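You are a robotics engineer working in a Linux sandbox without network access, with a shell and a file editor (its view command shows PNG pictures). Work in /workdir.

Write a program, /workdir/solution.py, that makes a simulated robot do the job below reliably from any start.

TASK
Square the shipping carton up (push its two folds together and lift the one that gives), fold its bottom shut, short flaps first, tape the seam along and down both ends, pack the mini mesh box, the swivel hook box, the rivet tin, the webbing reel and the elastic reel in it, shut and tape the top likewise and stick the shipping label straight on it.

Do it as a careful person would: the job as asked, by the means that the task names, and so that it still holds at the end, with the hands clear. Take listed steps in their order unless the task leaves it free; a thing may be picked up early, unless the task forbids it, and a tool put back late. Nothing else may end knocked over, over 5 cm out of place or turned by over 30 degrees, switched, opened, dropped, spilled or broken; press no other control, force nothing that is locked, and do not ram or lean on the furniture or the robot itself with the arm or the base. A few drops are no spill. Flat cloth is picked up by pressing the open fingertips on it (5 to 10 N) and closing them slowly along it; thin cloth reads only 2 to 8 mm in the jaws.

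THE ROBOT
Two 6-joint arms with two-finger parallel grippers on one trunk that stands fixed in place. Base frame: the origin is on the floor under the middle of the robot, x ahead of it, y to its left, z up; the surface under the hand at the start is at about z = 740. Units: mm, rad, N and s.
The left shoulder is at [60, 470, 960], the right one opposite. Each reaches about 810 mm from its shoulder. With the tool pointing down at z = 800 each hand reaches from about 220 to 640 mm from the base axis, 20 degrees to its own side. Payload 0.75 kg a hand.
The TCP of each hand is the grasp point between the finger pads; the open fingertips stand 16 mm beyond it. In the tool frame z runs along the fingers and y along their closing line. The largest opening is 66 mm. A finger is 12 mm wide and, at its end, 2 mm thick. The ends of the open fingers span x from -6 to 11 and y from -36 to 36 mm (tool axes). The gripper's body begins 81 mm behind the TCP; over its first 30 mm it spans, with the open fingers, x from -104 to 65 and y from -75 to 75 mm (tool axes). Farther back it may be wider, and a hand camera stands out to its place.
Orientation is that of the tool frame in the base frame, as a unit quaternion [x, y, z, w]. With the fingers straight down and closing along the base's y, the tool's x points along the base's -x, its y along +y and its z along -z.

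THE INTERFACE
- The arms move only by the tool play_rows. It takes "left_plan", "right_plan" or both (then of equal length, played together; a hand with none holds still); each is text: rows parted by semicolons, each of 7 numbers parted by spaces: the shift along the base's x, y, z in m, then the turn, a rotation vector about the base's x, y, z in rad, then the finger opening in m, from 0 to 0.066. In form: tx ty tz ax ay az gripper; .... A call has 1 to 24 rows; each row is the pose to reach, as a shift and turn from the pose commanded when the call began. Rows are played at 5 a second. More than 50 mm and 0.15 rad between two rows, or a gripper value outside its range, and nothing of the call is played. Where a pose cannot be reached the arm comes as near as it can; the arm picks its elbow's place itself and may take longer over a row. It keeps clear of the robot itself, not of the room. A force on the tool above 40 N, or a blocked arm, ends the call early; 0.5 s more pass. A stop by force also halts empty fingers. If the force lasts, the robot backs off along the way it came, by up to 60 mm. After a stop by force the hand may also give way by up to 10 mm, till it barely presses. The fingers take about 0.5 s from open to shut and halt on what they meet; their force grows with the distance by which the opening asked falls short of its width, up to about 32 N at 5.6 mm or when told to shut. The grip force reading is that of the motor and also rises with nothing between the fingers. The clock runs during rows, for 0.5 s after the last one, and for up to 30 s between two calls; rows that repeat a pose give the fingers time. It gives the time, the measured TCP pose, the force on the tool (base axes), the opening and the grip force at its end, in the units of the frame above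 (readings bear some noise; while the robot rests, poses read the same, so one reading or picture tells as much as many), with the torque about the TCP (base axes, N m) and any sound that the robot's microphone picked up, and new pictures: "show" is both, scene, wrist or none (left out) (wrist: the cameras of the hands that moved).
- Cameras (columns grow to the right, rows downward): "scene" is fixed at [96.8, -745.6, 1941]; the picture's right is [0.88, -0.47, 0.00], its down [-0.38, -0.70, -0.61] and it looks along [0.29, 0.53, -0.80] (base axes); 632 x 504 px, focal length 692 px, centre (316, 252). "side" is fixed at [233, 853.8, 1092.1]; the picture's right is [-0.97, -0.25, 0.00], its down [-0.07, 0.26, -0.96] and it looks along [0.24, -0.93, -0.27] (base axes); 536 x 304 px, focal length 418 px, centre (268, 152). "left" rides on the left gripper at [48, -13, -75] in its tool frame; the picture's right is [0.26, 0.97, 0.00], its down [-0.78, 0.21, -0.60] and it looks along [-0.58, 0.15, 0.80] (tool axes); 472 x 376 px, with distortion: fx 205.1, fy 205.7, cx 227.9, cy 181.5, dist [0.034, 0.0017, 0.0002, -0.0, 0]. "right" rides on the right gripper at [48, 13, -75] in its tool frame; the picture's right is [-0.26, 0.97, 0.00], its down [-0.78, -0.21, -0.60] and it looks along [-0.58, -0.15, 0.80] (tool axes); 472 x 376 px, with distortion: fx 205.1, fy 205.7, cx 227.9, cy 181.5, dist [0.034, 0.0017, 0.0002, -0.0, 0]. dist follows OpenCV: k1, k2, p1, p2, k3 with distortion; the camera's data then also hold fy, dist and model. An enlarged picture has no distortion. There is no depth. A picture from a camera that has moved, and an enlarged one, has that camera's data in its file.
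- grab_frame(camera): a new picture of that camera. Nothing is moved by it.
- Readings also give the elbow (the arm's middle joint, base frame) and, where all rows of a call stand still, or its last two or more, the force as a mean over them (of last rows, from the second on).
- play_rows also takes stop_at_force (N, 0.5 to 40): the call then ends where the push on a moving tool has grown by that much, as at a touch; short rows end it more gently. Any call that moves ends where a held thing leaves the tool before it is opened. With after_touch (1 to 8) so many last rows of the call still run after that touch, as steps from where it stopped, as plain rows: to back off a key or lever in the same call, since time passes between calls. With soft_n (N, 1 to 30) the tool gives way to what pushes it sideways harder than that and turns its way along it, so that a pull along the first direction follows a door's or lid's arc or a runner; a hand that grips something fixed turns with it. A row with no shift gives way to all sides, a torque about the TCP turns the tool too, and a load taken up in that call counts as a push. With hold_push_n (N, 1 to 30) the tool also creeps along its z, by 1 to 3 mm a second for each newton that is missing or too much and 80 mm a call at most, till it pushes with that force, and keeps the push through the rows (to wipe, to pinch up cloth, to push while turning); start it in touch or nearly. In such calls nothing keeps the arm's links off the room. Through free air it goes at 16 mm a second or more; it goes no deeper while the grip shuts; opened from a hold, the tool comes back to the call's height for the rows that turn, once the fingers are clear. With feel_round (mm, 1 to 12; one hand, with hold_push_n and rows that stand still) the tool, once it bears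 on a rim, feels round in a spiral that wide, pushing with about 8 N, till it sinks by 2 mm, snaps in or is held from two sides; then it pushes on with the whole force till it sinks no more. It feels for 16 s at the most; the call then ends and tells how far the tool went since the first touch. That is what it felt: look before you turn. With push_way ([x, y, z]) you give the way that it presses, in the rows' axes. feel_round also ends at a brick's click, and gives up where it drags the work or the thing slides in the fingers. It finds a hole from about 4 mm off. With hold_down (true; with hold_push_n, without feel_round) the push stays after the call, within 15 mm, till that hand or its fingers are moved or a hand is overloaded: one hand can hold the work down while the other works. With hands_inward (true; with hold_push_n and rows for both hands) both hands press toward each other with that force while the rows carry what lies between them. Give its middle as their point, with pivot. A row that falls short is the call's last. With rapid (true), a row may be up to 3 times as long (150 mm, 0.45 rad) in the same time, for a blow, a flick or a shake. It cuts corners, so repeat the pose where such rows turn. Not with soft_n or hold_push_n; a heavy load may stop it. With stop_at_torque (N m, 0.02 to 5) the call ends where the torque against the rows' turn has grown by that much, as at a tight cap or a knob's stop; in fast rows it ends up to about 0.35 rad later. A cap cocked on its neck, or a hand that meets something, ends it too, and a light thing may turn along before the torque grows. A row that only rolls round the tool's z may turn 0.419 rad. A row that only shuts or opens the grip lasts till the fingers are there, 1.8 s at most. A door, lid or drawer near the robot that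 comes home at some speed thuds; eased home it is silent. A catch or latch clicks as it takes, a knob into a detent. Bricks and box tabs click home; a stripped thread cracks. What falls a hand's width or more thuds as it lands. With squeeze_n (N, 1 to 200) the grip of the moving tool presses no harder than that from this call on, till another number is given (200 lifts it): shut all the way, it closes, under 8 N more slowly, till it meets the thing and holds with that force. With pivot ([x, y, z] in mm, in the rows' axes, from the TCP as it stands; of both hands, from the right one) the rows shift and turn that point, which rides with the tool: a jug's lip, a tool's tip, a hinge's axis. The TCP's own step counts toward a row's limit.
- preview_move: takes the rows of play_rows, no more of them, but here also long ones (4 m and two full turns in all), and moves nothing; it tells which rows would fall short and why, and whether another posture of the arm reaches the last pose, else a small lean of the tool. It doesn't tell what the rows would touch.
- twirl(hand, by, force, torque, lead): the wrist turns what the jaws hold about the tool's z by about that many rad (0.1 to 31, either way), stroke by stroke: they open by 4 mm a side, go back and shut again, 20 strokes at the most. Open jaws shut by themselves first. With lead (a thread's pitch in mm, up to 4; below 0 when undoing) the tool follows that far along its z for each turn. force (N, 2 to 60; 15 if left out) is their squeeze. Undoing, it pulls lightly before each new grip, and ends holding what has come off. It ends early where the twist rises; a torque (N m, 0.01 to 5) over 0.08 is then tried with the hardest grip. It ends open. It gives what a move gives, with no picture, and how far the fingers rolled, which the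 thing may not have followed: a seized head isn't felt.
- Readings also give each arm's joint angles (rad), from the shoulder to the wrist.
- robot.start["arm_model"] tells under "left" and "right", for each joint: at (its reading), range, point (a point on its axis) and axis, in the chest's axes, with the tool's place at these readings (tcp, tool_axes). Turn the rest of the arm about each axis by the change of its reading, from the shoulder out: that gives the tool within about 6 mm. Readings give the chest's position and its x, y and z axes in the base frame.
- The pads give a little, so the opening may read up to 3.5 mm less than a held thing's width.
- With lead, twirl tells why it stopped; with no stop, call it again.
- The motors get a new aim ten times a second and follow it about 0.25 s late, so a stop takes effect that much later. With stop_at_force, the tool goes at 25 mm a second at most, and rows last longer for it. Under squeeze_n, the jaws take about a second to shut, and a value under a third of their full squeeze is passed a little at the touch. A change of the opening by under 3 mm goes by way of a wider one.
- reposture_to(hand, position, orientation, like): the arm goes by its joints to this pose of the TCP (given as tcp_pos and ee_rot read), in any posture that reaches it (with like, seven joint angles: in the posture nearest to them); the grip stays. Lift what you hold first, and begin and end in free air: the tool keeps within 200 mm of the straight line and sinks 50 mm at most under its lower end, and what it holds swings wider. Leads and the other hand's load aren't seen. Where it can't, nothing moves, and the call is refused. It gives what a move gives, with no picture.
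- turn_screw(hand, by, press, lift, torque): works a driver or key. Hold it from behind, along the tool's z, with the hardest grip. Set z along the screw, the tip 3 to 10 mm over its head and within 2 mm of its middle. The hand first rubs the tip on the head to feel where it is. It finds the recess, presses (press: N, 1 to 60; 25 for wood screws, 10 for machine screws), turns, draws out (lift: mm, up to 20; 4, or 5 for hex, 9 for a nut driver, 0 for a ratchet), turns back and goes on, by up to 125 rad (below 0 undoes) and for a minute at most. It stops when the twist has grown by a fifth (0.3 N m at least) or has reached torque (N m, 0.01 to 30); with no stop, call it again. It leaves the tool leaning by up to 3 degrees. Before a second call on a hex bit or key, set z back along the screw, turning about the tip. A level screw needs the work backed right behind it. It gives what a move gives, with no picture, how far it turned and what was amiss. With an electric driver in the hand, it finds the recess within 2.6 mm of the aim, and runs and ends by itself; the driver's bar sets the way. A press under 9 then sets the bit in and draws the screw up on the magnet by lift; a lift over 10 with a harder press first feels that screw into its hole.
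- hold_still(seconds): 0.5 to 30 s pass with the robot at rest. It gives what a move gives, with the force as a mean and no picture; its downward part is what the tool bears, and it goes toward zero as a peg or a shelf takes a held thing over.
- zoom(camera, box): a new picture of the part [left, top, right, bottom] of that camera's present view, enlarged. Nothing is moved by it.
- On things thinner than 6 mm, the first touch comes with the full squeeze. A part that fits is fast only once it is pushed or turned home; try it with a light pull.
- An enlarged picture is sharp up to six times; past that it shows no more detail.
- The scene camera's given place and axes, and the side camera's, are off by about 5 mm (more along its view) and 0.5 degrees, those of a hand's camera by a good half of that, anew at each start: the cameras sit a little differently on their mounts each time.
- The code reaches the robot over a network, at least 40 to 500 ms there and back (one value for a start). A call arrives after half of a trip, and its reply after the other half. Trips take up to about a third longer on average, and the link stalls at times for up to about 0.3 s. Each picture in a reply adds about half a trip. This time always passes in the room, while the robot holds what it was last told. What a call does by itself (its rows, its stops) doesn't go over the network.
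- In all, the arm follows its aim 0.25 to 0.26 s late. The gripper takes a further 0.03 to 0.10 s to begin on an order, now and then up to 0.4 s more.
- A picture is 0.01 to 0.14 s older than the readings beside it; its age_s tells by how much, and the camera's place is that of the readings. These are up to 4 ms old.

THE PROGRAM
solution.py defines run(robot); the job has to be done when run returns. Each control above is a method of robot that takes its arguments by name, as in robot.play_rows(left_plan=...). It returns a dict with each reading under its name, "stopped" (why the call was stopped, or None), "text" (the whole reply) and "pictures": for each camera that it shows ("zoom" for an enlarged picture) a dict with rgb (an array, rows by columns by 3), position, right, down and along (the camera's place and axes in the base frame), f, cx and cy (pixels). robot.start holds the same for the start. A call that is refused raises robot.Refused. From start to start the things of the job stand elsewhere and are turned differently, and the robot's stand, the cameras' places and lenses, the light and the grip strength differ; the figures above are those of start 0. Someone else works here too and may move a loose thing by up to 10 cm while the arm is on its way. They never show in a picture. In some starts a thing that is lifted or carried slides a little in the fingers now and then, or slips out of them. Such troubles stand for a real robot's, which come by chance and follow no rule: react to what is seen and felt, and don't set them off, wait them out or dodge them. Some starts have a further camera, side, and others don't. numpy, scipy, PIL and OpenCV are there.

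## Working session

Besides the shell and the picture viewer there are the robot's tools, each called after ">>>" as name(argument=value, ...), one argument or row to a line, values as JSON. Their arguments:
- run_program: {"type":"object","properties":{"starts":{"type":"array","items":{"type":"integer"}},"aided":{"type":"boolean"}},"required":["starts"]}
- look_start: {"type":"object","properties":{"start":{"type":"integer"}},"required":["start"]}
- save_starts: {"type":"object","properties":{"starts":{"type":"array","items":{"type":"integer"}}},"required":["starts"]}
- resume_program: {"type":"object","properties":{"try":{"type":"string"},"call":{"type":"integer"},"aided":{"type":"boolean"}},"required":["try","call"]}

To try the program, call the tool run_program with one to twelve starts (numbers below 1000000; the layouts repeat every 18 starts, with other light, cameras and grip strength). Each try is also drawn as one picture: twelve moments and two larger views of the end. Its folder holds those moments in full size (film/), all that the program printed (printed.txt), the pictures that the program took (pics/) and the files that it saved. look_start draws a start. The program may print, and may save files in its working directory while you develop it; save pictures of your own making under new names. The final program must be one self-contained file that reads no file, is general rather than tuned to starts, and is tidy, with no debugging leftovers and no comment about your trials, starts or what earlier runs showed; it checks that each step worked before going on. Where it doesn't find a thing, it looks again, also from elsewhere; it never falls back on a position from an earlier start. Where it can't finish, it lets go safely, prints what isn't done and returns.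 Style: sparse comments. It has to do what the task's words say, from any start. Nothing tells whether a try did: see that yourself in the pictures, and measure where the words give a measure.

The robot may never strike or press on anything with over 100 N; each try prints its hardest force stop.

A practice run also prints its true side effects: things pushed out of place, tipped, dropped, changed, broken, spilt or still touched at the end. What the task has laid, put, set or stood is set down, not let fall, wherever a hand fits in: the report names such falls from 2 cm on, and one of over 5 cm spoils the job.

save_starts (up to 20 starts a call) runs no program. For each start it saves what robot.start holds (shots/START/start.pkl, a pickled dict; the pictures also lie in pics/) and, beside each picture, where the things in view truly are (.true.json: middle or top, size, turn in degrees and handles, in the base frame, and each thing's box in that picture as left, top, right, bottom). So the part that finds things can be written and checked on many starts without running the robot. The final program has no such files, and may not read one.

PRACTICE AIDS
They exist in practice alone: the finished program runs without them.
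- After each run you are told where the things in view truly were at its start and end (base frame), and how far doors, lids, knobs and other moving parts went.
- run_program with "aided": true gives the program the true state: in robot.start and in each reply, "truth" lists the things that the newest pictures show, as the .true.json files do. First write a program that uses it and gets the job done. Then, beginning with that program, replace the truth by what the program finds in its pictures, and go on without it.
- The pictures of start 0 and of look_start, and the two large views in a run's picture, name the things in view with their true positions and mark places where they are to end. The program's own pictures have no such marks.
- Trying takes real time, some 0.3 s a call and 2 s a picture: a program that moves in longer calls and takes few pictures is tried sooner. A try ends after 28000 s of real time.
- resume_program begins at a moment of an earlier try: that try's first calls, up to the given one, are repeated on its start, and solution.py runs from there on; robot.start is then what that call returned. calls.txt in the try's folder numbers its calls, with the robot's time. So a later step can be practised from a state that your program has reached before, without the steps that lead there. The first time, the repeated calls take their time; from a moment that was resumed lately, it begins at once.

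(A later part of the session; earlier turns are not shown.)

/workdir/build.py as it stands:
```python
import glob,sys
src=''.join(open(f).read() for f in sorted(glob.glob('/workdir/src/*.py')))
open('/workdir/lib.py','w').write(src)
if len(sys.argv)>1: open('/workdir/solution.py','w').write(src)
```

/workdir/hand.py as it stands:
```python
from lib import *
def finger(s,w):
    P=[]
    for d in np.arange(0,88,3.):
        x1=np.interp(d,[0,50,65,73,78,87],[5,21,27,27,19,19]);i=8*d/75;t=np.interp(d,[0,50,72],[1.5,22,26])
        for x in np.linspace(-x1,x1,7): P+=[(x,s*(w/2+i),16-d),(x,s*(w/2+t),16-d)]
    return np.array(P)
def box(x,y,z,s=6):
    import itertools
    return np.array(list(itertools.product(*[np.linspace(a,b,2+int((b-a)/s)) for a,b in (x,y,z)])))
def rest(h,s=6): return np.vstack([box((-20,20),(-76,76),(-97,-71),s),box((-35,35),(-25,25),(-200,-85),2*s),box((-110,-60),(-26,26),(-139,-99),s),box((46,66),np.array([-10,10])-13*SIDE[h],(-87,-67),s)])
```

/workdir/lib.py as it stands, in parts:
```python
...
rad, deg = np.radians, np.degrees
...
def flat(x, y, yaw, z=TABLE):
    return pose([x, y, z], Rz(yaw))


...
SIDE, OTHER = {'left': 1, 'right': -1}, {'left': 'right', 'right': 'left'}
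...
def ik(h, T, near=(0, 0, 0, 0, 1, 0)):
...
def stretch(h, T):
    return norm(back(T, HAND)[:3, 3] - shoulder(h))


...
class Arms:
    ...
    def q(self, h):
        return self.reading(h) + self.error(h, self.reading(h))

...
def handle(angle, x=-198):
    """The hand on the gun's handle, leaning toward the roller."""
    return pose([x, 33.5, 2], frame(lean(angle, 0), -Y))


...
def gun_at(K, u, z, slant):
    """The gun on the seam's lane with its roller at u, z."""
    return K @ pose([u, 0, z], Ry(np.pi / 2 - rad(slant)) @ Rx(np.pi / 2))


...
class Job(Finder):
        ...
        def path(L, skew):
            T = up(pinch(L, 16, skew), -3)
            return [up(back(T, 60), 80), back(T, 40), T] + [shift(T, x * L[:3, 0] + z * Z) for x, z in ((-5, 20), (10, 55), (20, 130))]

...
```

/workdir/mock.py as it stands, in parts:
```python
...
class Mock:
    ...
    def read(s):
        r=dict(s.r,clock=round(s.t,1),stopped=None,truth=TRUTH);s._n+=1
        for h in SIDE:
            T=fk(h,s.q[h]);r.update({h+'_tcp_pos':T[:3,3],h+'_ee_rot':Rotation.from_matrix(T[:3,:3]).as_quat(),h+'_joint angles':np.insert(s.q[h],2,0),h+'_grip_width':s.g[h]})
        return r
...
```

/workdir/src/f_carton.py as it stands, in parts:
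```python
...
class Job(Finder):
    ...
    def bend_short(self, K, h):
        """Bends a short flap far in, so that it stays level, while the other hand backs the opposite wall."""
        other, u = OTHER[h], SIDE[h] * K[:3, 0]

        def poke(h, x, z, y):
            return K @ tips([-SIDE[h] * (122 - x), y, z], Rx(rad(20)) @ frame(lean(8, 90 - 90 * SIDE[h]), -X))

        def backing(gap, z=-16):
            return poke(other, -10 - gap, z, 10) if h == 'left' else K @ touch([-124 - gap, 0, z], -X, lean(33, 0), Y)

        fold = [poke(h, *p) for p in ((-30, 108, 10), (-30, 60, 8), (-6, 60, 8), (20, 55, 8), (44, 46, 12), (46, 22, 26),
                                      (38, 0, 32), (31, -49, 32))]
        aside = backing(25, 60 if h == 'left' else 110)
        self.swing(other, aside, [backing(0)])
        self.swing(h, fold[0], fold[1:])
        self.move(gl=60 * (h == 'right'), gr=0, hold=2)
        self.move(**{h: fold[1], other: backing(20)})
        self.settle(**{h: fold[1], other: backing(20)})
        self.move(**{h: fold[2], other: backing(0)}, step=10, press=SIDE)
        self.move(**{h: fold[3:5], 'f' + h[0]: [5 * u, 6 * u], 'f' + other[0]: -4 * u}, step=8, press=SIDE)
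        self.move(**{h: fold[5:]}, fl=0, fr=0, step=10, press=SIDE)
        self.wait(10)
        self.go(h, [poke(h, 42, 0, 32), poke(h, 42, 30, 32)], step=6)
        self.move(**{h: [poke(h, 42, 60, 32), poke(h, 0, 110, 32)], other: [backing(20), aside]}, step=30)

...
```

```bash
cd /workdir && cat src/g_tape.py src/h_pack.py src/z_run.py; cat dj.py dry.py lg.sh rs.sh
```

```text
    # ------------------------------------------------------------ taping

    def seal(self):
        K = self.shut_long()
        self.fetch_gun(K)
        self.stroke(K)
        self.move(left=[up(self.tcp('left'), 20), shift(beside(K, 75), 70 * K[:3, 1])], fl=0)
        self.lay_gun(K)
        K, flaps = self.see_carton()
        for h, s in SIDE.items():
            self.look(h, apply(K, [-122 * s, 0, -20]), -35 + 50 * (1 - s), 35, 250, 0)

    def fetch_gun(self, K):
        """Takes the lying gun by its handle, lets it swivel in a light grip, and stands it up on its roller."""
        def paths(G):
            raising = [tipped(G, pitch, roll) @ handle(min(pitch, 40)) for pitch, roll in RAISING]
            return dict(right=[shift(up(raising[0], 120), 90 * G[:3, 0])] + raising + [T @ handle(40) for T in airway(G, K)])

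        for _ in range(3):
            way = self.approach('gun', paths)['right']
            self.move(right=up(way[1], 45), gr=60)
            self.settle(right=up(way[1], 45))
            self.move(right=way[1], step=15)
            self.settle(right=way[1])
            self.move(gr=0, hold=6, squeeze_n=7, press=SIDE)
            if 14 < self.width('right') < 30:
                break
            self.move(gr=60, hold=3, squeeze_n=200)
            self.move(right=up(way[1], 100))
        else:
            raise Failed('the tape gun cannot be gripped')
        del self.obstacles['gun']
        self.carry('right', 2.5, (0, 0, 10))
        self.move(right=way[2:6], step=15, turn=.08)
        self.move(gr=0, hold=3, squeeze_n=200)
        self.move(right=way[6:8], step=15, turn=.08)
        self.hold_gun(handle(36, -212))
        self.move(right=way[8:10], step=20, turn=.1)
        self.see_gun()

    def hold_gun(self, H):
        self.gun = H
        self.carry('right', 3.7, apply(inv(H), [-115, 48, 0]), inv(H)[:3, 3])

    def see_gun(self):
        """Takes the gun's seat in the hand anew."""
        self.expect('held gun', self.tcp('right') @ inv(self.gun) @ HANDLE, [0] * 6)
        if self.find('held gun', [self.view('right')], 0, spread=[8, 3, 4, 3, 5, 4], least=.4):
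            self.hold_gun(HANDLE @ inv(self.place('held gun')) @ self.tcp('right'))

    def stroke(self, K):
        """Rolls the tape up the far end, along the seam and down the near end, and cuts it there."""
        def roll(*stops, push=None, step=8, **options):
            force = np.zeros(3) if push is None else K[:3, :3] @ push
            if push is not None:
                options.update(hold_push_n=float(norm(force)), push_way=unit(force).tolist())
            self.go('right', [gun_at(K, *stop) @ self.gun for stop in stops], force=force, step=step, turn=.06, **options)
            self.see_gun()

        roll((200, -15, 5), (165, -35, 0), step=20)
        roll((150, -42, 0), (138, -42, 0))
        roll((136, -42, 0), push=-5 * X, hold=5)
        roll((136, -8, 0), push=-5 * X, step=3)
        roll((137, 30, 0), (108, 32, 0), (108, 20, 0))
        roll((108, 17, 0), push=-5 * Z, hold=5)
        roll((75, 17, 0), (50, 17, 0), push=-5 * Z)
        self.move(left=up(self.tcp('left'), 25), fl=0, step=15)
        self.move(left=[shift(up(self.tcp('left'), 10), 55 * K[:3, 1]), beside(K, 35)])
        self.move(left=beside(K, 8), step=10)
        self.move(fl=-10 * Z, hold=6, hold_push_n=8, push_way=[0, 0, -1], hold_down=True)
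        roll((0, 17, 10), (-55, 17, 25), push=-5 * Z)
        roll((-108, 17, 40), push=-5 * Z)
        roll((-108, 24, 40), (-142, 22, 48), (-142, -15, 48))
        roll((-136, -15, 48), push=4 * X, hold=5)
        roll((-136, -48, 48), push=4 * X)
        roll((-136, -52, 38), (-139, -52, 28), push=4 * X)
        roll((-160, -50, 28), (-175, 40, 35), step=15)

    def lay_gun(self, K):
        G, H = self.home['gun'], self.gun
        angle = deg(np.arctan2(H[0, 2], -H[2, 2]))
        way = [gun_at(K, -150, 60, 25), gun_at(K, 60, 60, 20), gun_at(K, 230, 40, 15), airway(G, K)[0], tipped(G, 62, 30, 25),
               tipped(G, 50, 8, 15), tipped(G, angle, 0, 12)]
        self.move(right=[T @ H for T in way], step=30)
        self.settle(right=way[-1] @ H)
        self.carry('right', 2.5, (0, 0, 10))
        self.move(right=tipped(G, angle, 0, -2) @ H, step=6, press=SIDE)
        self.move(gr=0, hold=3, squeeze_n=7, press=SIDE)
        self.move(right=[tipped(G, a, 0) @ pose(H[:3, 3], handle(a)[:3, :3]) for a in np.linspace(angle, 0, 5)], step=12, turn=.08,
                  press=SIDE)
        self.carry('right')
        self.move(gr=60, hold=3, squeeze_n=200)
        self.move(right=up(self.goal['right'], 90))
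        self.expect('gun', G, LOOSE)
        self.mind('gun')
        self.seek('gun', 'right')

    # ------------------------------------------------------------ packing

    def pack(self):
        T = self.place('kit')
        del self.obstacles['kit']
        self.expect('tray', T, LOOSE)
        self.mind('tray')
        for name, p in KIT.items():
            self.expect(name, T @ pose([*p, 4]), LOOSE)
            self.mind(name)
        for name in PACKING:
            self.pick(name)
            self.put(name)
        self.see_carton()

    def pick(self, name):
        width, height, depth, tilt = PACKING[name][:4]
        others = [box for n, box in self.obstacles.items() if n in KIT and n != name]
        fingers = np.vstack([(FINGER + 33 * Y) * [1, s, 1] for s in (1, -1)])

        def paths(T):
            p = apply(T, [0, 0, height - depth])
            home = np.arctan2(*(shoulder('left') - p)[1::-1])
            turns = heading(T) + np.linspace(0, 2 * np.pi, 2 if 'box' in name else 16, endpoint=False)
            G = max([within_reach(p, turn, tilt) for turn in turns if np.cos(turn - home) > -.01],
                    key=lambda G: min([8] + [clearance(apply(G, fingers), box) for box in others]) + G[:2, 0] @ unit(shoulder('left') - p)[:2])
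            return dict(left=[within_reach(p + 110 * Z, heading(G), tilt), G, within_reach(p + 190 * Z, heading(G), tilt)])

        def bias(places, expected=self.place(name)[:2, 3]):
            taken = sum(norm(places - T[:2, 3], axis=1) < 35 for T, half in others)
            return .1 * (norm(places - expected, axis=1) < 15) - taken

        for _ in range(4):
            _, G, high = self.approach(name, paths, turn=90 * ('box' in name), bias=bias,
                                       spread=[30, 30, 1.5, 0, 0, 10 * ('box' in name)])['left']
            self.move(left=back(G, 45))
            self.settle(left=back(G, 45))
            self.move(left=G, step=15)
            self.settle(left=G)
            self.move(gl=0, hold=4, squeeze_n=20, press=SIDE)
            if abs(self.width('left') - width + 1) < 4:
                del self.obstacles[name]
                self.move(left=[back(G, 50), high])
                return
            self.move(gl=66, hold=3)
            self.move(left=back(G, 70))
        raise Failed('the %s cannot be gripped' % name)

    def put(self, name):
        K, (width, height, depth, tilt, u, v, floor) = self.place('carton'), PACKING[name]

        def at(u, v, z):
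            return within_reach(apply(K, [u, v, z - K[2, 3]]), heading(K) + np.pi / 2, tilt)

        low = floor + height - depth
        self.move(left=[at(-30, 90, 975), at(-5, v, 935)])
        self.move(left=[at(u / 2, v, 860), at(u, v, low + 14)], step=18)
        self.settle(left=at(u, v, low + 14))
        self.move(fl=-2 * Z, hold=7, hold_push_n=2, push_way=[0, 0, -1])
        self.move(gl=min(66, width + 12), fl=0, hold=3, squeeze_n=200)
        self.move(left=back(self.goal['left'], depth + 14), step=12)
        if u:
            self.move(left=at(-.6 * u, v, floor + height + 14), gl=0, hold=2)
            self.move(left=[at(-.6 * u, v, floor + 10), at(.77 * u, v, floor + 10)], step=10)
            self.move(gl=66, hold=3)
            self.move(left=at(.4 * u, v, floor + 50), step=15)
        self.move(left=[at(0, v, 860), at(-5, v, 935)])
        self.move(gl=66, hold=1)
        self.view('left')
        self.move(left=at(-30, 90, 975))

    def return_tray(self):
        if apart(self.place('tray'), self.home['kit'])[0] < 15:
            return
        rim = oblong(220, 270, 6).mean(1)
        goal = next(T for T in (shift(self.home['kit'], y * Y) for y in range(0, 200, 5))
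                    if clearance(apply(T, rim), self.obstacles['carton']) > 4)
        for _ in range(3):
            self.slide('tray', goal)
            if np.all(np.array(apart(self.place('tray'), goal)) < [15, .2]):
                return
        raise Failed('the tray is not back in its place')

    # ------------------------------------------------------------ labelling

    def label(self):
        K = self.place('carton')
        S = K @ pose([-10, -42, 4], Rz(np.pi))

        def laying(angle, skew, z=0):
            return pinch(S @ pose([106 * (1 - np.cos(rad(angle))), 0, 106 * np.sin(rad(angle)) + z]), 8, skew)

        def pressing(x, z):
            return S @ touch([x, 0, z], Z, lean(30, 180), -Y)

        skew = self.take_label(lambda skew: [laying(49, skew, 40), laying(49, skew), laying(4, skew)])
        self.swing('right', laying(49, skew, 40), [laying(49, skew), laying(4, skew)])
        self.look('left', apply(S, [0, 0, 70]), -50, 50, 260, 0)
        self.settle(right=laying(49, skew, 15))
        self.move(right=[laying(angle, skew) for angle in (49, 35, 20, 10, 4)], step=8)
        self.swing('left', pressing(20, 70), [pressing(20, 0)])
        self.move(left=pressing(20, 10), gl=44)
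        self.move(fl=-6 * Z, hold=8, hold_push_n=5, push_way=[0, 0, -1], hold_down=True)
        self.move(right=laying(4, skew, 4), gr=10, hold=3)
        free = shift(laying(4, skew, 6), -30 * S[:3, 0])
        self.move(right=free, step=6)
        self.carry('right')
        self.move(right=[shift(free, 45 * Z - 60 * K[:3, 1]), shift(free, [-95, -200, 95])])
        for x in (-45, -15, 48):
            self.move(left=up(self.tcp('left'), 18), fl=0)
            self.move(left=[pressing(x, 22), pressing(x, 7)])
            self.move(fl=-6 * Z, hold=6, hold_push_n=5, push_way=[0, 0, -1])
        self.move(left=up(self.tcp('left'), 90), fl=0)
        self.obstacles['feeder'] = self.obstacles['label']
        self.expect('label', S, LOOSE)
        self.seek('label', 'right', span=40)

    def take_label(self, later):
        """Pinches the label's free end; gives the angle at which the hand holds it."""
        def path(L, skew):
            T = up(pinch(L, 16, skew), -3)
            return [up(back(T, 60), 80), back(T, 40), T] + [shift(T, x * L[:3, 0] + z * Z) for x, z in ((-5, 20), (10, 55), (20, 130))]

        def worth(skew):
            way = path(self.place('label'), skew)
            room = min(clearance(apply(T, PALM), self.obstacles['gun']) for T in way)
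            return min(comfort('right', way), comfort('right', later(skew)), .2) + min(room - 6, 0) / 50 - abs(skew) / 1000

        self.seek('label', 'right', [(10, 50, 260, 0), *LOOKS])
        skew = max(range(-45, 46, 5), key=worth)
        way = path(self.place('label'), skew)
        self.swing('right', way[0], way[1:])
        self.move(right=way[1], gr=30)
        self.settle(right=way[1])
        self.move(right=way[2], step=10)
        self.settle(right=way[2])
        self.move(gr=0, hold=5, press=SIDE)
        self.move(right=way[3:], step=8)
        self.carry('right', shape=apply(inv(pinch(np.eye(4), 16, skew)) @ pose(-41 * X, Ry(rad(49))),
                                        lattice([0, -38, 0], [100, 38, 0])))
        return skew


def run(robot):
    job = Job(robot)
    steps = job.steps()
    for i, (what, step) in enumerate(steps):
        try:
            step()
        except (Failed, robot.Refused) as trouble:
            print('Stopped: %s. Not done: %s.' % (trouble, ', '.join(name for name, _ in steps[i:])))
            return
"""dev harness round Job: logs against truth, saves views, marks each step"""
import sys,time,copy
from dev import *
def trace(*a): print(*a,file=open('trace.txt','a'))
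def caller():
    f=[x for x in traceback.extract_stack() if x.filename.endswith('lib.py') and x.name not in('go','move','clasp','settle','feel','swing','look','play','view','run')]
    return '%s:%d'%(f[-1].name,f[-1].lineno) if f else '?'
def true_of(s,name):
    T=s.T
    try:
        if name in('kit','tray'):
            if 'picking tray' in T: t=T['picking tray'];return flat(*t['centre'][:2],rad(t['yaw'])),[]
            t=T['mini mesh box'];return flat(*t['centre'][:2],rad(t['yaw']))@pose([0,-90,0]),[]
        if name=='gun': g=T['blue tape gun'];return pose([*g['centre'][:2],769],Rz(rad(g['yaw'])))@pose([141.5,-50.5,0]),[]
        if name=='label': t=T[name];return pose(t['centre'],Rz(rad(t['yaw']+90))),[]
        if name in KIT: t=T[name];return flat(*t['centre'][:2],rad(t['yaw']),744),[]
        c=T['carton'];C=flat(*c['centre'][:2],rad(c['yaw']))
        if name=='flat carton': return C,[]
        a=s.wall
        if name=='tube': return C,[rad(a)]
        if name=='carton':
            yaw=wrap(rad(c['yaw']+35),np.pi)-rad(35);upright=c['centre'][2]<830;sh=rad(90-a)*(-1 if upright else 1)
            K=flat(*c['centre'][:2],yaw,841 if upright else 924)@pose([85*np.sin(sh),2+85*np.cos(sh),0])
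            fl=[T.get(n+(' top flap' if upright else ' bottom flap'),{}).get('now',np.nan) for n in (('right','front','left','back') if upright else ('left','front','right','back'))]
            return K,[sh,*rad(fl),np.pi/2*upright]
    except KeyError: pass
    return None,[]
class DevJob(Mixin,Job):
    CHEAT=();SNAP=()
    def __init__(s,robot):
        s.wall=0;s.at=0;s.kept=[];s.cpu=time.process_time();s.t0=time.time();s.robot=robot;s.last=robot.start;robot.start['clock']>1 or super().__init__(robot);s.devinit();s.t0=time.time();s.cpu=time.process_time();s.kept=[]
    def up(s,r):
        super().up(r)
        for n,t in s.now.items():
            if n in('left wall','right wall'): s.wall=t['now']
            if n=='back wall': s.wall=180-t['now']
    def view(s,camera,picture=None):
        if picture is None:
            r=s.robot.grab_frame(camera=camera);s.up(r);picture=r['pictures'][camera]
        v=super().view(camera,picture);v.picture=picture;v.last={k:x for k,x in s.last.items() if k not in('pictures','truth')};return v
    def keep(s,name,views,**k):
        s.kept.append(dict(name=name,views=[(v.camera,v.picture,v.last) for v in views],belief=copy.deepcopy(s.belief),base=dict(s.base),mount=s.mount,true=true_of(s,name),T=dict(s.T),at=caller(),**k))
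    def report(s,name,ok,views,what='find'):
        T,e=true_of(s,name);P=s.place(name);v=s.belief[name][6:];o='%s %s %s %s '%(caller(),what,name,'+'.join(v.camera for v in views))+('%.2f'%s.share if ok else 'FAIL %.2f'%s.share);bad=not ok
        if T is not None:
            d=P[:3,3]-T[:3,3];a=deg(wrap(heading(P)-heading(T),np.pi if 'box' in name or name=='tray' else 2*np.pi))*(not name.endswith(('tin','reel')))
            o+=' at%s err%s %.1f'%(T[:2,3].round(),d.round(1),a);bad|=norm(d)>7 or abs(a)>4
            if len(v): o+=' v%s true%s'%(deg(v).round(),deg(np.array(e)).round());bad|=np.nanmax(np.abs(deg(v-e)))>12
            if bad and name in s.CHEAT:
                s.expect(name,T,[0]*(6+len(v)),np.where(np.isnan(e),v,e));s.mind(name);o+=' CHEAT';ok=True
        log(('!! ' if bad else '   ')+o);return ok
    def fit(s,*a,**k):
        r=super().fit(*a,**k);s.share=np.median(list(r.values()));return r
    def find(s,name,views,*a,**k):
        s.keep(name,views,args=a,kw={n:x for n,x in k.items() if n!='bias'});return s.report(name,super().find(name,views,*a,**k),views)
    def locate(s,name,views,*a,**k):
        s.keep(name,views,args=a,kw=k,locate=1);r=super().locate(name,views,*a,**k);s.report(name,r,views,'locate');return r
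    def move(s,*a,**k):
        ok=super().move(*a,**k);c=caller();o='%.1f %s '%(s.last['clock'],c)
        if any(x.name in('swing','look') for x in traceback.extract_stack()): return ok
        want={h:(k[h][-1] if isinstance(k.get(h),list) else k.get(h)) for h in SIDE}
        for h in SIDE:
            if want[h] is not None or k.get('g'+h[0]) is not None or k.get('f'+h[0]) is not None:
                T=s.tcp(h);W=s.goal[h] if want[h] is None else want[h];o+='%s p%s e%s r%.0f F%s g%.0f | '%(h[0],apply(T,TIP).round(),(T-W)[:3,3].round(),deg(apart(T,W)[1]),np.round(s.last[h+'_wrist_force']),s.width(h))
        if c.split(':')[0] in s.SNAP:
            s.up(s.robot.grab_frame(camera='scene'));o+=s.state()
        trace(o.replace('.]',']').replace('. ',' '));return ok
    def state(s):
        o=''
        for n,t in sorted(s.now.items()):
            if 'flap' in n:
                if abs(t['now'])>1.5 and abs(t['now']-90)>.6: o+=''.join(w[0] for w in n.split()).upper()+'=%.0f '%t['now']
            elif n=='carton': o+='C%s y%.0f t%.0f W=%.0f '%(np.array(t['centre']).astype(int),t['yaw'],t['tilt'],s.wall)
            elif 'tape' in n and 'gun' not in n: o+='<%s> '%n
        return o
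    def mark(s,tag):
        pickle.dump(s.kept,open('views_%s.pkl'%tag,'wb'));s.kept=[]
        s.wait(.5);s.qq={h:s.q(h) for h in SIDE}
        pickle.dump({k:v for k,v in s.__dict__.items() if k not in('robot','last')},open(f'mark_{tag}.pkl','wb'))
        log('MARK',tag,'t',s.last['clock'],'real %.0f cpu %.0f'%(time.time()-s.t0,time.process_time()-s.cpu),s.state())
def runner(upto=99,cls=DevJob,**options):
    def run(robot):
        for k,v in options.items(): setattr(cls,k,v)
        s=cls(robot);steps=s.steps()
        try:
            while s.at<min(upto,len(steps)):
                steps[s.at][1]();s.at+=1;s.mark(s.at)
        except Exception:
            log(' / '.join(l.strip().replace('File "/workdir/','') for l in traceback.format_exc().split('\n')[3:] if 'File' in l or l[:1]!=' ')[-700:]);pickle.dump(s.kept,open('views_x.pkl','wb'))
    return run
"""dry run of the job on an ideal robot with things at their true places: python3 dry.py starts..."""
import sys,os,pickle
os.environ['NOBUILD']='1';os.system('python3 /workdir/build.py')
import mock,lay
from lib import *
import lib,traceback
GUN={0:(421,-444,-5),9:(434,-308,16),12:(410,-294,0),3:(455,-468,28),5:(356,-420,-26)}
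class Dry(Job):
    def sight_fingers(s,*a): pass
    def view(s,c,p=None): return None
    def locate(s,*a,**k): return True
    def width(s,h): return s.fake.get(h,super().width(h))
    fake={}
    def find(s,name,views,*a,**k):
        if name in s.first: s.expect(name,s.first.pop(name),LOOSE)
        s.mind(name);return True
    def fetch_gun(s,K): s.fake['right']=21;super().fetch_gun(K);s.fake.clear()
    def pick(s,n): s.fake['left']=PACKING[n][0];super().pick(n);s.fake.clear()
    def see_gun(s): pass
    def take_label(s,l): k=super().take_label(l);print('  skew',k);return k
    def feel(s,poses,depth=7): super().feel(poses,depth);return {h:0 for h in poses}
def warn(s,w):
    w={k:round(v) for k,v in w.items() if v<(-40 if 'low' in k else 18)}
    if w:
        f=[x for x in traceback.extract_stack() if x.filename.endswith('lib.py') and x.name not in('go','move','clasp','settle','feel','play')]
        print('  !',*['%s:%d'%(x.name,x.lineno) for x in f[-2:]],w)
mock.Mock.warn=warn;mock.TRUTH=[]
def dry(S,cls=Dry,only=None):
    T=lay.things(S);st=pickle.load(open(f'/workdir/shots/{S}/start.pkl','rb'));r=mock.Mock(st);b=cls(r);F=lambda t,z=TABLE:flat(*t['centre'][:2],rad(t['yaw']),z)
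    g=GUN.get(S,list(GUN.values())[S%5])
    b.first={'kit':F(T['mini mesh box'])@pose([0,-90,0]),'flat carton':F(T['carton']),'label':F(T['label'],815)@pose(R=Rz(np.pi/2)),'gun':flat(*g[:2],rad(g[2]),769)@pose([141.5,-50.5,0])}
    for what,step in b.steps():
        try: step()
        except Failed as e: print(S,what,'FAILED',e,[x.lineno for x in traceback.extract_tb(e.__traceback__)]);break
    print(S,'t',round(r.t),'calls',r._n,'tray',(b.place('tray')-b.home['kit'])[:2,3].round() if 'tray' in b.base else '')
if __name__=='__main__':
    for S in sys.argv[1:]: dry(int(S))
#!/bin/bash
# lg.sh run [grep-pattern] [file]
cd /workdir; for d in runs/$1*; do echo "== $d"; grep -E "${2:-.}" $d/${3:-log}.txt | sed -E 's/\. / /g; s/\.\]/]/g; s/\[ +/[/g; s/ +/ /g' | cut -c1-${W:-400} | tail -${N:-80}; done
#!/bin/bash
# rs.sh rundir tag : copies the mark and prints the call number
cd /workdir; d=runs/$1; cp $d/mark_$2.pkl resume.pkl; t=$(grep "MARK $2 " $d/log.txt | awk '{print $4}'); grep " $t s hold_still" $d/calls.txt
```

```bash
cd /workdir && cat dev.py mock.py | head -220; nproc; free -g
```

```text
import os,pickle,traceback
os.system('python3 /workdir/build.py') if not os.environ.get('NOBUILD') and os.getcwd()=='/workdir' else None
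from lib import *
import lib
np.set_printoptions(precision=1,suppress=True,linewidth=200)
def log(*a): print(*a,file=open('log.txt','a'))
def cframe(c): return flat(*c['centre'][:2],rad(c['yaw']))
MOCK=[]
class Mixin:
    def devinit(s):
        s.watch=['carton'];s.T={};s.S={};s.up(s.robot.start)
        if s.robot.start['clock']>1:
            d=pickle.load(open('/workdir/resume.pkl','rb'));T=s.T;s.__dict__.update(d);s.T={**s.T,**T};log('resumed')
    def up(s,r):
        s.now={t['name'].replace('shipping carton ','').replace('shipping ',''):t for t in r.get('truth') or []};s.T.update(s.now)
    def snap(s,tag='',cams=('scene',)):
        seen={}
        for c in cams: s.up(s.robot.grab_frame(camera=c));seen.update(s.now)
        s.now=seen;o=f'[{tag}] t={s.last["clock"]} '
        for n,t in sorted(seen.items()):
            if 'now' in t:
                if 'flap' not in n or abs(t['now'])>1.5: o+=''.join(w[0] for w in n.split()).upper()+f'={t["now"]:.0f} '
            elif n in s.watch: o+=f'{n}{np.array(t.get("centre",t.get("top"))).astype(int)}y{t.get("yaw")}t{t.get("tilt")} '
        log(o)
    def st(s,hs=('left','right'),ref=None):
        o=''
        for h in hs:
            T=s.tcp(h);C=(ref or s.goal)[h]
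            o+=f'{h[0]} p{T[:3,3].round()} e{T[:3,3]-C[:3,3]} r{deg(apart(T,C)[1]):.1f} F{np.array(s.last[h+"_wrist_force"]).round()} g{s.width(h)} | '
        log('   ',o)
    def mark(s,tag):
        s.last=s.robot.hold_still(seconds=0.5);s.qq={h:s.q(h) for h in SIDE}
        pickle.dump({k:v for k,v in s.__dict__.items() if k not in('robot','last')},open(f'mark_{tag}.pkl','wb'));log('MARK',tag,'t',s.last['clock'],'call',s.robot._n-1)
    def play(s,*a,**k):
        ok=super().play(*a,**k)
        if not ok: log('STOP',s.last['clock'],str(s.last['stopped'])[:100],*[(s.tcp(h)[:3,3].round(),s.q(h).round(2).tolist()) for h in a[1]])
        elif any(apart(s.tcp(h),s.cmd[h])[1]>.12 for h in a[1]) or 'short' in s.last.get('text','')[:400]: log('OFF',s.last['clock'],[round(deg(apart(s.tcp(h),s.cmd[h])[1])) for h in a[1]],'short' in s.last.get('text','')[:400])
        return ok
    def zoomat(b,h,p,r):
        if h in SIDE or h not in b.S: b.S[h]=b.robot.grab_frame(camera=h)['pictures'][h]
        c=b.S[h];d=np.array(p)-c['position'];z=d@c['along'];u=c['cx']+c['f']*(d@c['right'])/z;v=c['cy']+c['f']*(d@c['down'])/z
        k=c['f']*r/z;H,W=c['rgb'].shape[:2]
        try: r=b.robot.zoom(camera=h,box=[int(x) for x in np.clip([u-k*1.25,v-k,u+k*1.25,v+k],0,[W,H,W,H])]);b.up(r);return r['pictures']['zoom']
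        except b.robot.Refused as e: log('zoom refused',e)
class Dev(Mixin,Arms):
    def __init__(s,robot): super().__init__(robot);s.devinit()
def guard(f):
    def run(robot):
        try: f(robot)
        except Exception: log(traceback.format_exc()[-900:])
    return run
def gun_truth(g,R0):
    d=unit(np.array(g['centre'])-g['handles'][0]);e=unit([93,17,0])
    f=lambda r:np.r_[(rot(r)@R0)@e-d,np.arccos((rot(r)@R0)[2,2])-np.radians(g['tilt']),0.05*r]
    R=rot(least_squares(f,np.zeros(3)).x)@R0
    return pose(np.array(g['centre'])+R@[141.5,-50.5,0],R)
"""python3 mock.py [script] : dry run with an ideal robot; truth comes from script's fake(b,tag) if any"""
import sys,os,pickle,importlib.util,itertools
os.chdir('/workdir');sys.path.insert(0,'/workdir')
import dev
from lib import *
from scipy.spatial import cKDTree
import hand
HP={h:hand.rest(h,14) for h in SIDE}
def body(h,q,g):
    e,w,T=links(h,q)
    return apply(T,HP[h]),apply(T,np.vstack([hand.finger(s,g)[::5] for s in(1,-1)])),np.linspace(e,w,12)
class Mock:
    class Refused(Exception): pass
    def __init__(s,start):
        s.start=s.r=dict(start);s._n=0;s.q={h:np.delete(start[h+'_joint angles'],2) for h in SIDE};s.g={h:66 for h in SIDE};s.T={h:fk(h,s.q[h]) for h in SIDE};s.cmd=dict(s.T);s.t=start['clock'];s.start=s.read()
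    def read(s):
        r=dict(s.r,clock=round(s.t,1),stopped=None,truth=TRUTH);s._n+=1
        for h in SIDE:
            T=fk(h,s.q[h]);r.update({h+'_tcp_pos':T[:3,3],h+'_ee_rot':Rotation.from_matrix(T[:3,:3]).as_quat(),h+'_joint angles':np.insert(s.q[h],2,0),h+'_grip_width':s.g[h]})
        return r
    def check(s,w):
        B={h:body(h,s.q[h],s.g[h]) for h in SIDE}
        d=min(cKDTree(np.vstack(B['left'][:2])).query(np.vstack(B['right'][:2]))[0].min(),cKDTree(B['left'][2]).query(np.vstack(B['right']))[0].min()-30,cKDTree(B['right'][2]).query(np.vstack(B['left']))[0].min()-30)
        w['hands']=min(w.get('hands',999),d)
        for h in SIDE:
            P=B[h][0];w[h[0]+'plat']=min(w.get(h[0]+'plat',999),np.maximum(P[:,0]-170,P[:,2]-833).min())
            w[h[0]+'low']=min(w.get(h[0]+'low',999),P[:,2].min()-786);w[h[0]+'ease']=min(w.get(h[0]+'ease',999),ease(h,s.q[h])*200)
    def warn(s,w):
        w={k:round(v) for k,v in w.items() if v<22}
        if w:
            import traceback;f=[x for x in traceback.extract_stack() if not x.filename.endswith(('lib.py','mock.py','dev.py'))][-1]
            print('  !',os.path.basename(f.filename),f.lineno,w)
    def play_rows(s,left_plan=None,right_plan=None,**k):
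        P={h:np.array([[float(x) for x in r.split()] for r in p.split(';')]) for h,p in (('left',left_plan),('right',right_plan)) if p};w={};c=dict(s.cmd)
        for i in range(len(list(P.values())[0])):
            for h,p in P.items():
                T=pose(c[h][:3,3]+p[i,:3]*1000,rot(p[i,3:6])@c[h][:3,:3]);q=ik(h,T,s.q[h]);s.cmd[h]=T;s.g[h]=p[i,6]*1000
                if q is None: print('  ! unreachable',h);continue
                f=friction(h,q);s.q[h]=np.clip(s.q[h],q-f,q+f)
            s.check(w);s.t+=.2
        s.t+=.8;s.warn(w);return s.read()
    def reposture_to(s,hand,position,orientation,like):
        T=pose(position,Rotation.from_quat(orientation).as_matrix());q=ik(hand,T,np.delete(like,2));q0=s.q[hand];w={}
        for t in np.linspace(0,1,15): s.q[hand]=q0+t*(q-q0);s.check(w)
        s.cmd[hand]=T;s.t+=2;w.pop(hand[0]+'ease');s.warn(w);return s.read()
    def hold_still(s,seconds): s.t+=seconds;return s.read()
    def grab_frame(s,camera): return s.read()
    def zoom(s,camera,box): return dict(s.read(),pictures={'zoom':None})
if __name__=='__main__':
    sp=importlib.util.spec_from_file_location('sol',sys.argv[1] if len(sys.argv)>1 else '/workdir/solution.py')
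    dev.log=lambda *a: print(*a) if 'Traceback' in str(a[0]) or 'File' in str(a[0]) or os.environ.get('V') else None
    dev.MOCK.append(1)
    m=importlib.util.module_from_spec(sp);sp.loader.exec_module(m)
    S=os.environ.get('S','13');import lay;TRUTH=list(lay.things(S).values()) if os.environ.get('FRESH') else [];st=pickle.load(open(f'shots/{S}/start.pkl','rb'));os.chdir('/tmp')
    if not os.environ.get('FRESH'):
        d=pickle.load(open('/workdir/resume.pkl','rb'));st['clock']=50
        for h in SIDE: st[h+'_joint angles']=np.insert(d['qq'][h] if 'qq' in d else ik(h,d['goal'][h]),2,0)
    r=Mock(st);m.run(r);print('t',round(r.t),'calls',r._n)
2
               total        used        free      shared  buff/cache   available
Mem:               3           0           3           0           0           3
Swap:              0           0           0
```

```bash
cd /workdir && sed -i 's/poke(h, 42, 60, 32), poke(h, 0, 110, 32)\]/poke(h, 42, 60, 28), poke(h, 0, 100, 10)]/' src/f_carton.py && time python3 dry.py 13 0
```

```text
  ! swing:444 follow:453 {'rease': 8}
  ! swing:444 follow:453 {'rease': 14}
  ! crack_long:1299 {'rease': 14}
  ! crack_long:1300 {'rease': 16}
  ! crack_long:1305 {'rease': 12}
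  ! crack_long:1307 {'rease': 15}
  ! crack_long:1308 {'rease': 15}
  ! crack_long:1309 {'rease': 15}
  ! crack_long:1310 {'rease': 15}
  ! crack_long:1311 {'rease': 12}
  ! swing:444 follow:453 {'rease': 12}
  ! seal:1420 shut_long:1345 {'hands': 15}
  ! seal:1420 shut_long:1346 {'hands': 14}
13 taping the bottom FAILED the right hand cannot reach [ 493. -467.  891.] [33, 1421, 17, 1436, 956, 441]
13 t 367 calls 149 tray 
  ! swing:444 follow:453 {'rease': 8}
  ! swing:444 follow:453 {'rease': 14}
  ! crack_long:1299 {'rease': 14}
  ! crack_long:1300 {'rease': 16}
  ! crack_long:1305 {'rease': 12}
  ! crack_long:1307 {'rease': 15}
  ! crack_long:1308 {'rease': 15}
  ! crack_long:1309 {'rease': 15}
  ! crack_long:1310 {'rease': 15}
  ! crack_long:1311 {'rease': 12}
  ! swing:444 follow:453 {'rease': 12}
  ! seal:1420 shut_long:1345 {'hands': 15}
  ! seal:1420 shut_long:1346 {'hands': 14}
  ! swing:444 follow:453 {'rease': 2}
  ! fetch_gun:1436 approach:957 {'rease': 2}
  ! seal:1421 fetch_gun:1437 {'rease': 4}
  ! seal:1421 fetch_gun:1439 {'rease': 8}
  ! seal:1421 fetch_gun:1441 {'rease': 8}
  ! seal:1421 fetch_gun:1450 {'rease': 4}
  ! seal:1421 fetch_gun:1451 {'rease': 4}
  ! seal:1421 fetch_gun:1452 {'rease': 1}
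0 taping the bottom FAILED the right hand cannot reach [ 148.  153. 1157.] [33, 1422, 1493, 1473, 382, 366]
0 t 467 calls 190 tray 
real	0m10.104s
user	0m10.230s
sys	0m0.044s
```

```bash
cd /workdir && python3 - <<'E'
import re
s=open('dry.py').read()
s=s.replace("print('  !',*['%s:%d'%(x.name,x.lineno) for x in f[-2:]],w)","print('  !',*['%s:%d'%(x.name,x.lineno) for x in f[-2:]],w,*[s.q[h].round(2).tolist() for h in SIDE if h[0]+'ease' in w])")
s=s.replace("v<(-40 if 'low' in k else 18)","v<(-40 if 'low' in k else 14)")
open('dry.py','w').write(s)
E
python3 dry.py 0; sed -n '1493p;1473p' lib.py; cat tp.py | head -80
```

```text
  ! swing:444 follow:453 {'rease': 8} [0.99, -0.15, 1.95, -2.98, -0.62, -0.11]
  ! crack_long:1305 {'rease': 12} [0.99, 0.08, 2.13, -2.7, -0.22, -0.41]
  ! crack_long:1311 {'rease': 12} [1.0, -0.15, 2.09, -2.94, -0.48, -0.15]
  ! swing:444 follow:453 {'rease': 12} [0.98, -0.14, 1.82, -1.69, -0.52, -0.87]
  ! seal:1420 shut_long:1346 {'hands': 14}
  ! swing:444 follow:453 {'rease': 2} [0.02, 0.24, 1.83, -0.0, 1.06, -3.04]
  ! fetch_gun:1436 approach:957 {'rease': 2} [0.02, 0.24, 1.83, -0.0, 1.06, -3.04]
  ! seal:1421 fetch_gun:1437 {'rease': 4} [0.05, 0.17, 2.27, -0.0, 0.7, -3.01]
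  ! seal:1421 fetch_gun:1439 {'rease': 8} [0.05, 0.31, 2.29, -0.0, 0.54, -3.01]
  ! seal:1421 fetch_gun:1441 {'rease': 8} [0.05, 0.31, 2.29, -0.0, 0.54, -3.01]
  ! seal:1421 fetch_gun:1450 {'rease': 4} [0.02, 0.16, 1.92, -0.0, 1.06, -3.03]
  ! seal:1421 fetch_gun:1451 {'rease': 4} [0.02, 0.16, 1.92, -0.0, 1.06, -3.03]
  ! seal:1421 fetch_gun:1452 {'rease': 1} [-0.2, 0.56, 1.21, 0.36, 1.72, -2.85]
0 taping the bottom FAILED the right hand cannot reach [ 148.  153. 1157.] [33, 1422, 1493, 1473, 382, 366]
0 t 467 calls 190 tray 
            self.go('right', [gun_at(K, *stop) @ self.gun for stop in stops], force=force, step=step, turn=.06, **options)
        roll((-160, -50, 28), (-175, 40, 35), step=15)
from fl import *
AL=40
def gunH(al=AL): return pose([-198,33.5,2],frame([np.sin(rad(al)),0,-np.cos(rad(al))],-Y))
def gunlying(g): return pose([*g['centre'][:2],769],Rz(rad(g['yaw'])))@pose([141.5,-50.5,0])
def tipped(G0,pitch,roll,yaw=0,lift=0):
    R=Rz(rad(yaw))@G0[:3,:3]@Ry(rad(pitch))@rot(X*rad(roll))
    foot=apply(G0,[0,0,-29])+Z*(12*np.sqrt(1-R[2,2]**2)+lift)
    return pose(foot+29*R[:,2],R)
RAISE=[(0,0,0),(10,0,10),(20,0,20),(30,0,30),(40,0,40),(52,10,40),(62,30,40)]
def gunat(K,x,z,l,y=0):
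    l=rad(l);return K@pose([x,y,z],np.column_stack([[np.sin(l),0,-np.cos(l)],[np.cos(l),0,np.sin(l)],-Y]))
def seeH(b,H,tag='',cams=('scene',)):
    b.snap(tag,cams)
    if MOCK or 'blue tape gun' not in b.now: return H
    G=gun_truth(b.T['blue tape gun'],(b.tcp('right')@inv(H))[:3,:3]);Hn=inv(G)@b.tcp('right');b.G=G
    log('   roller',G[:3,3],'inK',apply(inv(kframe(b)),G[:3,3]),'H',Hn[:3,3],'alpha %.0f'%deg(np.arctan2(Hn[0,2],-Hn[2,2])),'pry %.0f'%deg(Hn[1,2]),[n for n in b.now if 'tape' in n and 'gun' not in n]);b.st(['right'])
    return Hn
def fetchpath(K,G0):
    H=gunH();rows=[tipped(G0,p,r)@gunH(al) for p,r,al in RAISE]
    air=[shift(tipped(G0,68,60,0,60),[-50,0,0])@H,gunat(K,230,0,10)@H,gunat(K,170,-30,0)@H]
    return rows,air
def fetch(b,K,G0):
    H=gunH();rows,air=fetchpath(K,G0);T=rows[0]
    b.move(right=up(b.goal['right'],60))
    b.swing('right',up(T,120),rows+air)
    b.move(right=up(T,45),gr=60);b.settle(right=up(T,45));b.move(right=T,step=15);b.settle(right=T)
    b.move(gr=0,hold=6,press=both,squeeze_n=7)
    b.carry('right',2.5,(0,0,10));b.move(right=rows[:5],step=15,turn=.08);seeH(b,H,'pivoted');b.move(gr=0,hold=3,squeeze_n=200)
    b.move(right=rows[5:],step=15,turn=.08);seeH(b,H,'rolled')
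    b.carry('right',3.7,apply(inv(H),[-115,48,0]),inv(H)[:3,3]);b.move(right=air,step=20,turn=.1);b.settle(right=air[-1])
    return seeH(b,H,'air')
def look(b,K,x,z,r=90):
    b.zoomat('scene',apply(K,[x,0,z]),r)
def joints(b,h):
    q=b.q(h);w=np.r_[b.last[h+'_wrist_force'],np.array(b.last[h+'_moment'])*1000]
    log('      dq',(ik(h,b.cmd[h],q)-q)*1000,'model',b.sag(h,q,b.force[h])*1000,'Nm',(jacobian(h,q).T@w/1000).round(2).tolist())
class Stroke:
    def __init__(s,b,K,H): s.b,s.K,s.H=b,K,H
    def go(s,pts,tag=None,F=None,step=8,**k):
        """pts: (x,z,lean); F: (fx,fz)"""
        b=s.b;f=np.zeros(3) if F is None else s.K[:3,:3]@[F[0],0,F[1]]
        if F is not None: k.update(hold_push_n=float(norm(f)),push_way=list(unit(f)))
        ok=b.move(right=[gunat(s.K,*p)@s.H for p in pts],fr=f,step=step,turn=.06,**k)
        if tag:
            s.H=seeH(b,s.H,tag)
            if F is not None and not MOCK: log('      ',b.last['text'][:0],'tilt %.1f steer %.1f'%(deg(b.G[2,2]),deg(b.G[:3,2]@s.K[:3,0])))
def arc(x,z,a0,a1,l0,l1,f0,f1,n=4):
    o=[]
    for t in np.linspace(0,1,n):
        a=rad(a0+t*(a1-a0));f=f0+t*(f1-f0);o.append((x+12*np.cos(a),z+12*np.sin(a),l0+t*(l1-l0),-f*np.cos(a),-f*np.sin(a)))
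    return o
def beside(K,z=5): return K@touch([10,62,z],Z,lean(42,-70),Rz(rad(-70))@Y)
```

```bash
cd /workdir && sed -n 1,200p pk.py | cut -c1-260 | grep -n -A14 -E "def (laygun|tape|stroke|cut)" | head -90
```

```text
2:def laygun(b,K,G0,H):
3-    rows=[tipped(G0,p,r) for p,r,al in RAISE];al=deg(np.arctan2(H[0,2],-H[2,2]))
4-    at=lambda a:pose(H[:3,3],gunH(a)[:3,:3])
5-    b.move(right=[gunat(K,-150,60,25)@H,gunat(K,60,60,20)@H,gunat(K,230,40,15)@H,shift(tipped(G0,68,60,0,60),[-50,0,0])@H,tipped(G0,62,30,0,25)@H,tipped(G0,50,8,0,15)@H,tipped(G0,al,0,0,12)@H],step=30)
6-    b.settle(right=tipped(G0,al,0,0,12)@H);seeH(b,H,'above')
7-    b.carry('right',2.5,(0,0,10));b.move(right=tipped(G0,al,0,0,-2)@H,step=6,press=both);seeH(b,H,'foot')
8-    b.move(gr=0,hold=3,squeeze_n=7,press=both)
9-    b.move(right=[tipped(G0,a,0)@at(a) for a in np.linspace(al,0,5)],step=12,turn=.08,press=both);seeH(b,H,'flat')
10-    b.carry('right');b.move(gr=60,hold=3,squeeze_n=200);b.move(right=up(b.goal['right'],90));b.watch.append('blue tape gun');b.snap('laid');b.watch.pop()
11-N=flat(370,0,rad(-35),924)
12-def flip(b,K,K1=N,F=5):
13-    def at(a,z,out=0):
14-        M=blend(K,K1,a/180)@pose([0,0,z-K[2,3]]);t=rad(np.interp(a,[0,90,180],[30,20,-35]))
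15-        R=Ry(-rad(a))@frame([0,-np.cos(t),-np.sin(t)],-X)
16-        return dict(left=M@touch([0,89+out,0],Y,R[:,2],R[:,1]),right=M@touch([0,-89-out,0],-Y,lean(55,125),Rz(rad(125))@Y))
--
94:def tape(b,K,G0,H=None):
95-    S=Stroke(b,K,fetch(b,K,G0) if H is None else H)
96-    S.go([(150,-42,0)],'near');S.go([(138,-42,0)])
97-    S.go([(136,-42,0)],None,(-5,0),hold=5)
98-    S.go([(136,-8,0)],'wall',(-5,0),step=3)
99-    S.go([(137,30,0),(108,32,0)]);S.go([(108,20,0)],'over')
100-    S.go([(108,17,0)],'touch',(0,-5),hold=5)
101-    S.go([(75,17,0)],None,(0,-5));S.go([(50,17,0)],'top',(0,-5))
102-    L=b.tcp('left');b.move(left=up(L,25),fl=0,step=15);b.move(left=[shift(up(L,35),55*K[:3,1]),B(K,35)]);b.move(left=B(K,8),step=10);b.move(fl=-10*Z,hold=6,hold_push_n=8,push_way=[0,0,-1],hold_down=True);b.st();b.snap('beside')
103-    S.go([(0,17,10)],None,(0,-5));S.go([(-55,17,25)],None,(0,-5));S.go([(-108,17,40)],'top',(0,-5))
104-    S.go([(-108,24,40),(-142,22,48),(-142,-15,48)],'off')
105-    S.go([(-136,-15,48)],'touch',(4,0),hold=5);S.go([(-136,-48,48)],'down',(4,0))
106-    S.go([(-136,-52,38),(-139,-52,28)],'tilt',(4,0));S.go([(-160,-50,28),(-175,40,35)],'away',step=15);b.zoomat('side',apply(K,[-130,0,-20]),70)
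107-    b.move(left=[up(b.tcp('left'),20),shift(up(b.tcp('left'),70),70*K[:3,1])],fl=0)
108-    laygun(b,K,G0,S.H)
```

```bash
cd /workdir && cat > /tmp/t1.py <<'E'
import sys;sys.path.insert(0,'/workdir')
from lib import *
np.set_printoptions(precision=2,suppress=True,linewidth=200)
H=handle(36,-212)
for z in (924,841):
  K=flat(370,0,rad(-35),z)
  for p in [(200,-15,5),(165,-35,0),(136,-42,0),(108,32,0),(50,17,0),(0,17,10),(-55,17,25),(-108,17,40),(-108,24,40),(-142,22,48),(-142,-15,48),(-136,-48,48),(-136,-52,38),(-139,-52,28),(-160,-50,28),(-175,40,35),(-160,30,45),(-150,60,25),(-150,50,45),(-60,50,35),(60,60,20),(230,40,15)]:
    T=gun_at(K,*p)@H;q=ik('right',T,(0,0,0,0,1,-2))
    print(z,p,T[:3,3].round(),round(stretch('right',T)),q)
E
python3 /tmp/t1.py
```

```text
924 (200, -15, 5) [ 545. -125. 1123.] 523 [ 0.52  0.28  1.26  0.46  0.75 -0.68]
924 (165, -35, 0) [ 531. -115. 1101.] 509 [ 0.53  0.28  1.34  0.55  0.7  -0.7 ]
924 (136, -42, 0) [ 508.  -99. 1094.] 496 [ 0.59  0.24  1.42  0.51  0.64 -0.64]
924 (108, 32, 0) [ 485.  -83. 1168.] 530 [ 0.65  0.21  1.21  0.34  0.83 -0.41]
924 (50, 17, 0) [ 437.  -50. 1153.] 510 [ 0.79  0.16  1.34  0.21  0.72 -0.26]
924 (0, 17, 10) [ 366.    1. 1156.] 508 [ 1.06  0.14  1.35 -0.28  0.73  0.13]
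924 (-55, 17, 25) [ 275.   64. 1147.] 527 [ 1.38  0.27  1.23 -0.77  0.93  0.44]
924 (-108, 17, 40) [ 190.  124. 1125.] 566 [ 1.62  0.54  0.93 -1.02  1.2   0.45]
924 (-108, 24, 40) [ 190.  124. 1132.] 569 [ 1.62  0.55  0.9  -1.01  1.22  0.42]
924 (-142, 22, 48) [ 142.  157. 1113.] 598 [ 1.72  0.81  0.53 -1.1   1.38  0.29]
924 (-142, -15, 48) [ 142.  157. 1076.] 584 [ 1.72  0.77  0.73 -1.13  1.31  0.44]
924 (-136, -48, 48) [ 147.  154. 1043.] 570 [ 1.71  0.75  0.89 -1.16  1.25  0.56]
924 (-136, -52, 38) [ 172.  136. 1060.] 551 [ 1.65  0.59  1.05 -1.07  1.13  0.65]
924 (-139, -52, 28) [ 198.  118. 1075.] 534 [ 1.57  0.47  1.18 -0.96  1.    0.7 ]
924 (-160, -50, 28) [ 180.  130. 1077.] 546 [ 1.61  0.51  1.09 -0.95  1.05  0.68]
924 (-175, 40, 35) [ 148.  153. 1157.] 608 None
924 (-160, 30, 45) [ 134.  163. 1128.] 609 None
924 (-150, 60, 25) [ 197.  118. 1190.] 590 [ 1.56  0.54  0.66 -0.77  1.27  0.34]
924 (-150, 50, 45) [ 143.  157. 1148.] 611 None
924 (-60, 50, 35) [ 243.   87. 1167.] 554 [ 1.5   0.38  1.03 -0.9   1.11  0.37]
924 (60, 60, 20) [ 384.  -13. 1195.] 529 [ 1.05  0.16  1.22 -0.38  0.84  0.02]
924 (230, 40, 15) [ 539. -121. 1177.] 543 [ 0.58  0.26  1.12  0.22  0.82 -0.59]
841 (200, -15, 5) [ 545. -125. 1040.] 484 [ 0.52  0.31  1.49  0.65  0.52 -0.92]
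841 (165, -35, 0) [ 531. -115. 1018.] 473 [ 0.53  0.32  1.55  0.78  0.5  -0.98]
841 (136, -42, 0) [ 508.  -99. 1011.] 460 [ 0.59  0.3   1.62  0.77  0.43 -0.95]
841 (108, 32, 0) [ 485.  -83. 1085.] 484 [ 0.65  0.21  1.49  0.47  0.57 -0.58]
841 (50, 17, 0) [ 437.  -50. 1070.] 464 [ 0.79  0.17  1.59  0.31  0.46 -0.38]
841 (0, 17, 10) [ 366.    1. 1073.] 461 [ 1.06  0.16  1.61 -0.41  0.47  0.29]
841 (-55, 17, 25) [ 275.   64. 1064.] 486 [ 1.38  0.29  1.48 -0.95  0.75  0.71]
841 (-108, 17, 40) [ 190.  124. 1042.] 534 [ 1.62  0.56  1.18 -1.13  1.07  0.71]
841 (-108, 24, 40) [ 190.  124. 1049.] 536 [ 1.62  0.55  1.17 -1.12  1.08  0.69]
841 (-142, 22, 48) [ 142.  157. 1030.] 571 [ 1.72  0.77  0.88 -1.17  1.25  0.58]
841 (-142, -15, 48) [142. 157. 993.] 562 [ 1.72  0.8   0.96 -1.21  1.21  0.68]
841 (-136, -48, 48) [147. 154. 960.] 553 [ 1.71  0.81  1.04 -1.24  1.17  0.78]
841 (-136, -52, 38) [172. 136. 977.] 528 [ 1.65  0.66  1.22 -1.19  1.03  0.89]
841 (-139, -52, 28) [198. 118. 992.] 506 [ 1.57  0.53  1.36 -1.12  0.88  0.96]
841 (-160, -50, 28) [180. 130. 994.] 518 [ 1.61  0.57  1.29 -1.09  0.92  0.94]
841 (-175, 40, 35) [ 148.  153. 1074.] 572 [ 1.68  0.67  0.87 -1.01  1.2   0.59]
841 (-160, 30, 45) [ 134.  163. 1045.] 579 [ 1.73  0.79  0.79 -1.12  1.27  0.55]
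841 (-150, 60, 25) [ 197.  118. 1107.] 547 [ 1.56  0.45  1.09 -0.88  1.04  0.62]
841 (-150, 50, 45) [ 143.  157. 1065.] 579 [ 1.71  0.75  0.8  -1.11  1.27  0.51]
841 (-60, 50, 35) [ 243.   87. 1084.] 514 [ 1.5   0.38  1.31 -1.04  0.95  0.64]
841 (60, 60, 20) [ 384.  -13. 1112.] 479 [ 1.05  0.14  1.52 -0.52  0.59  0.21]
841 (230, 40, 15) [ 539. -121. 1094.] 497 [ 0.58  0.25  1.42  0.32  0.54 -0.71]
```

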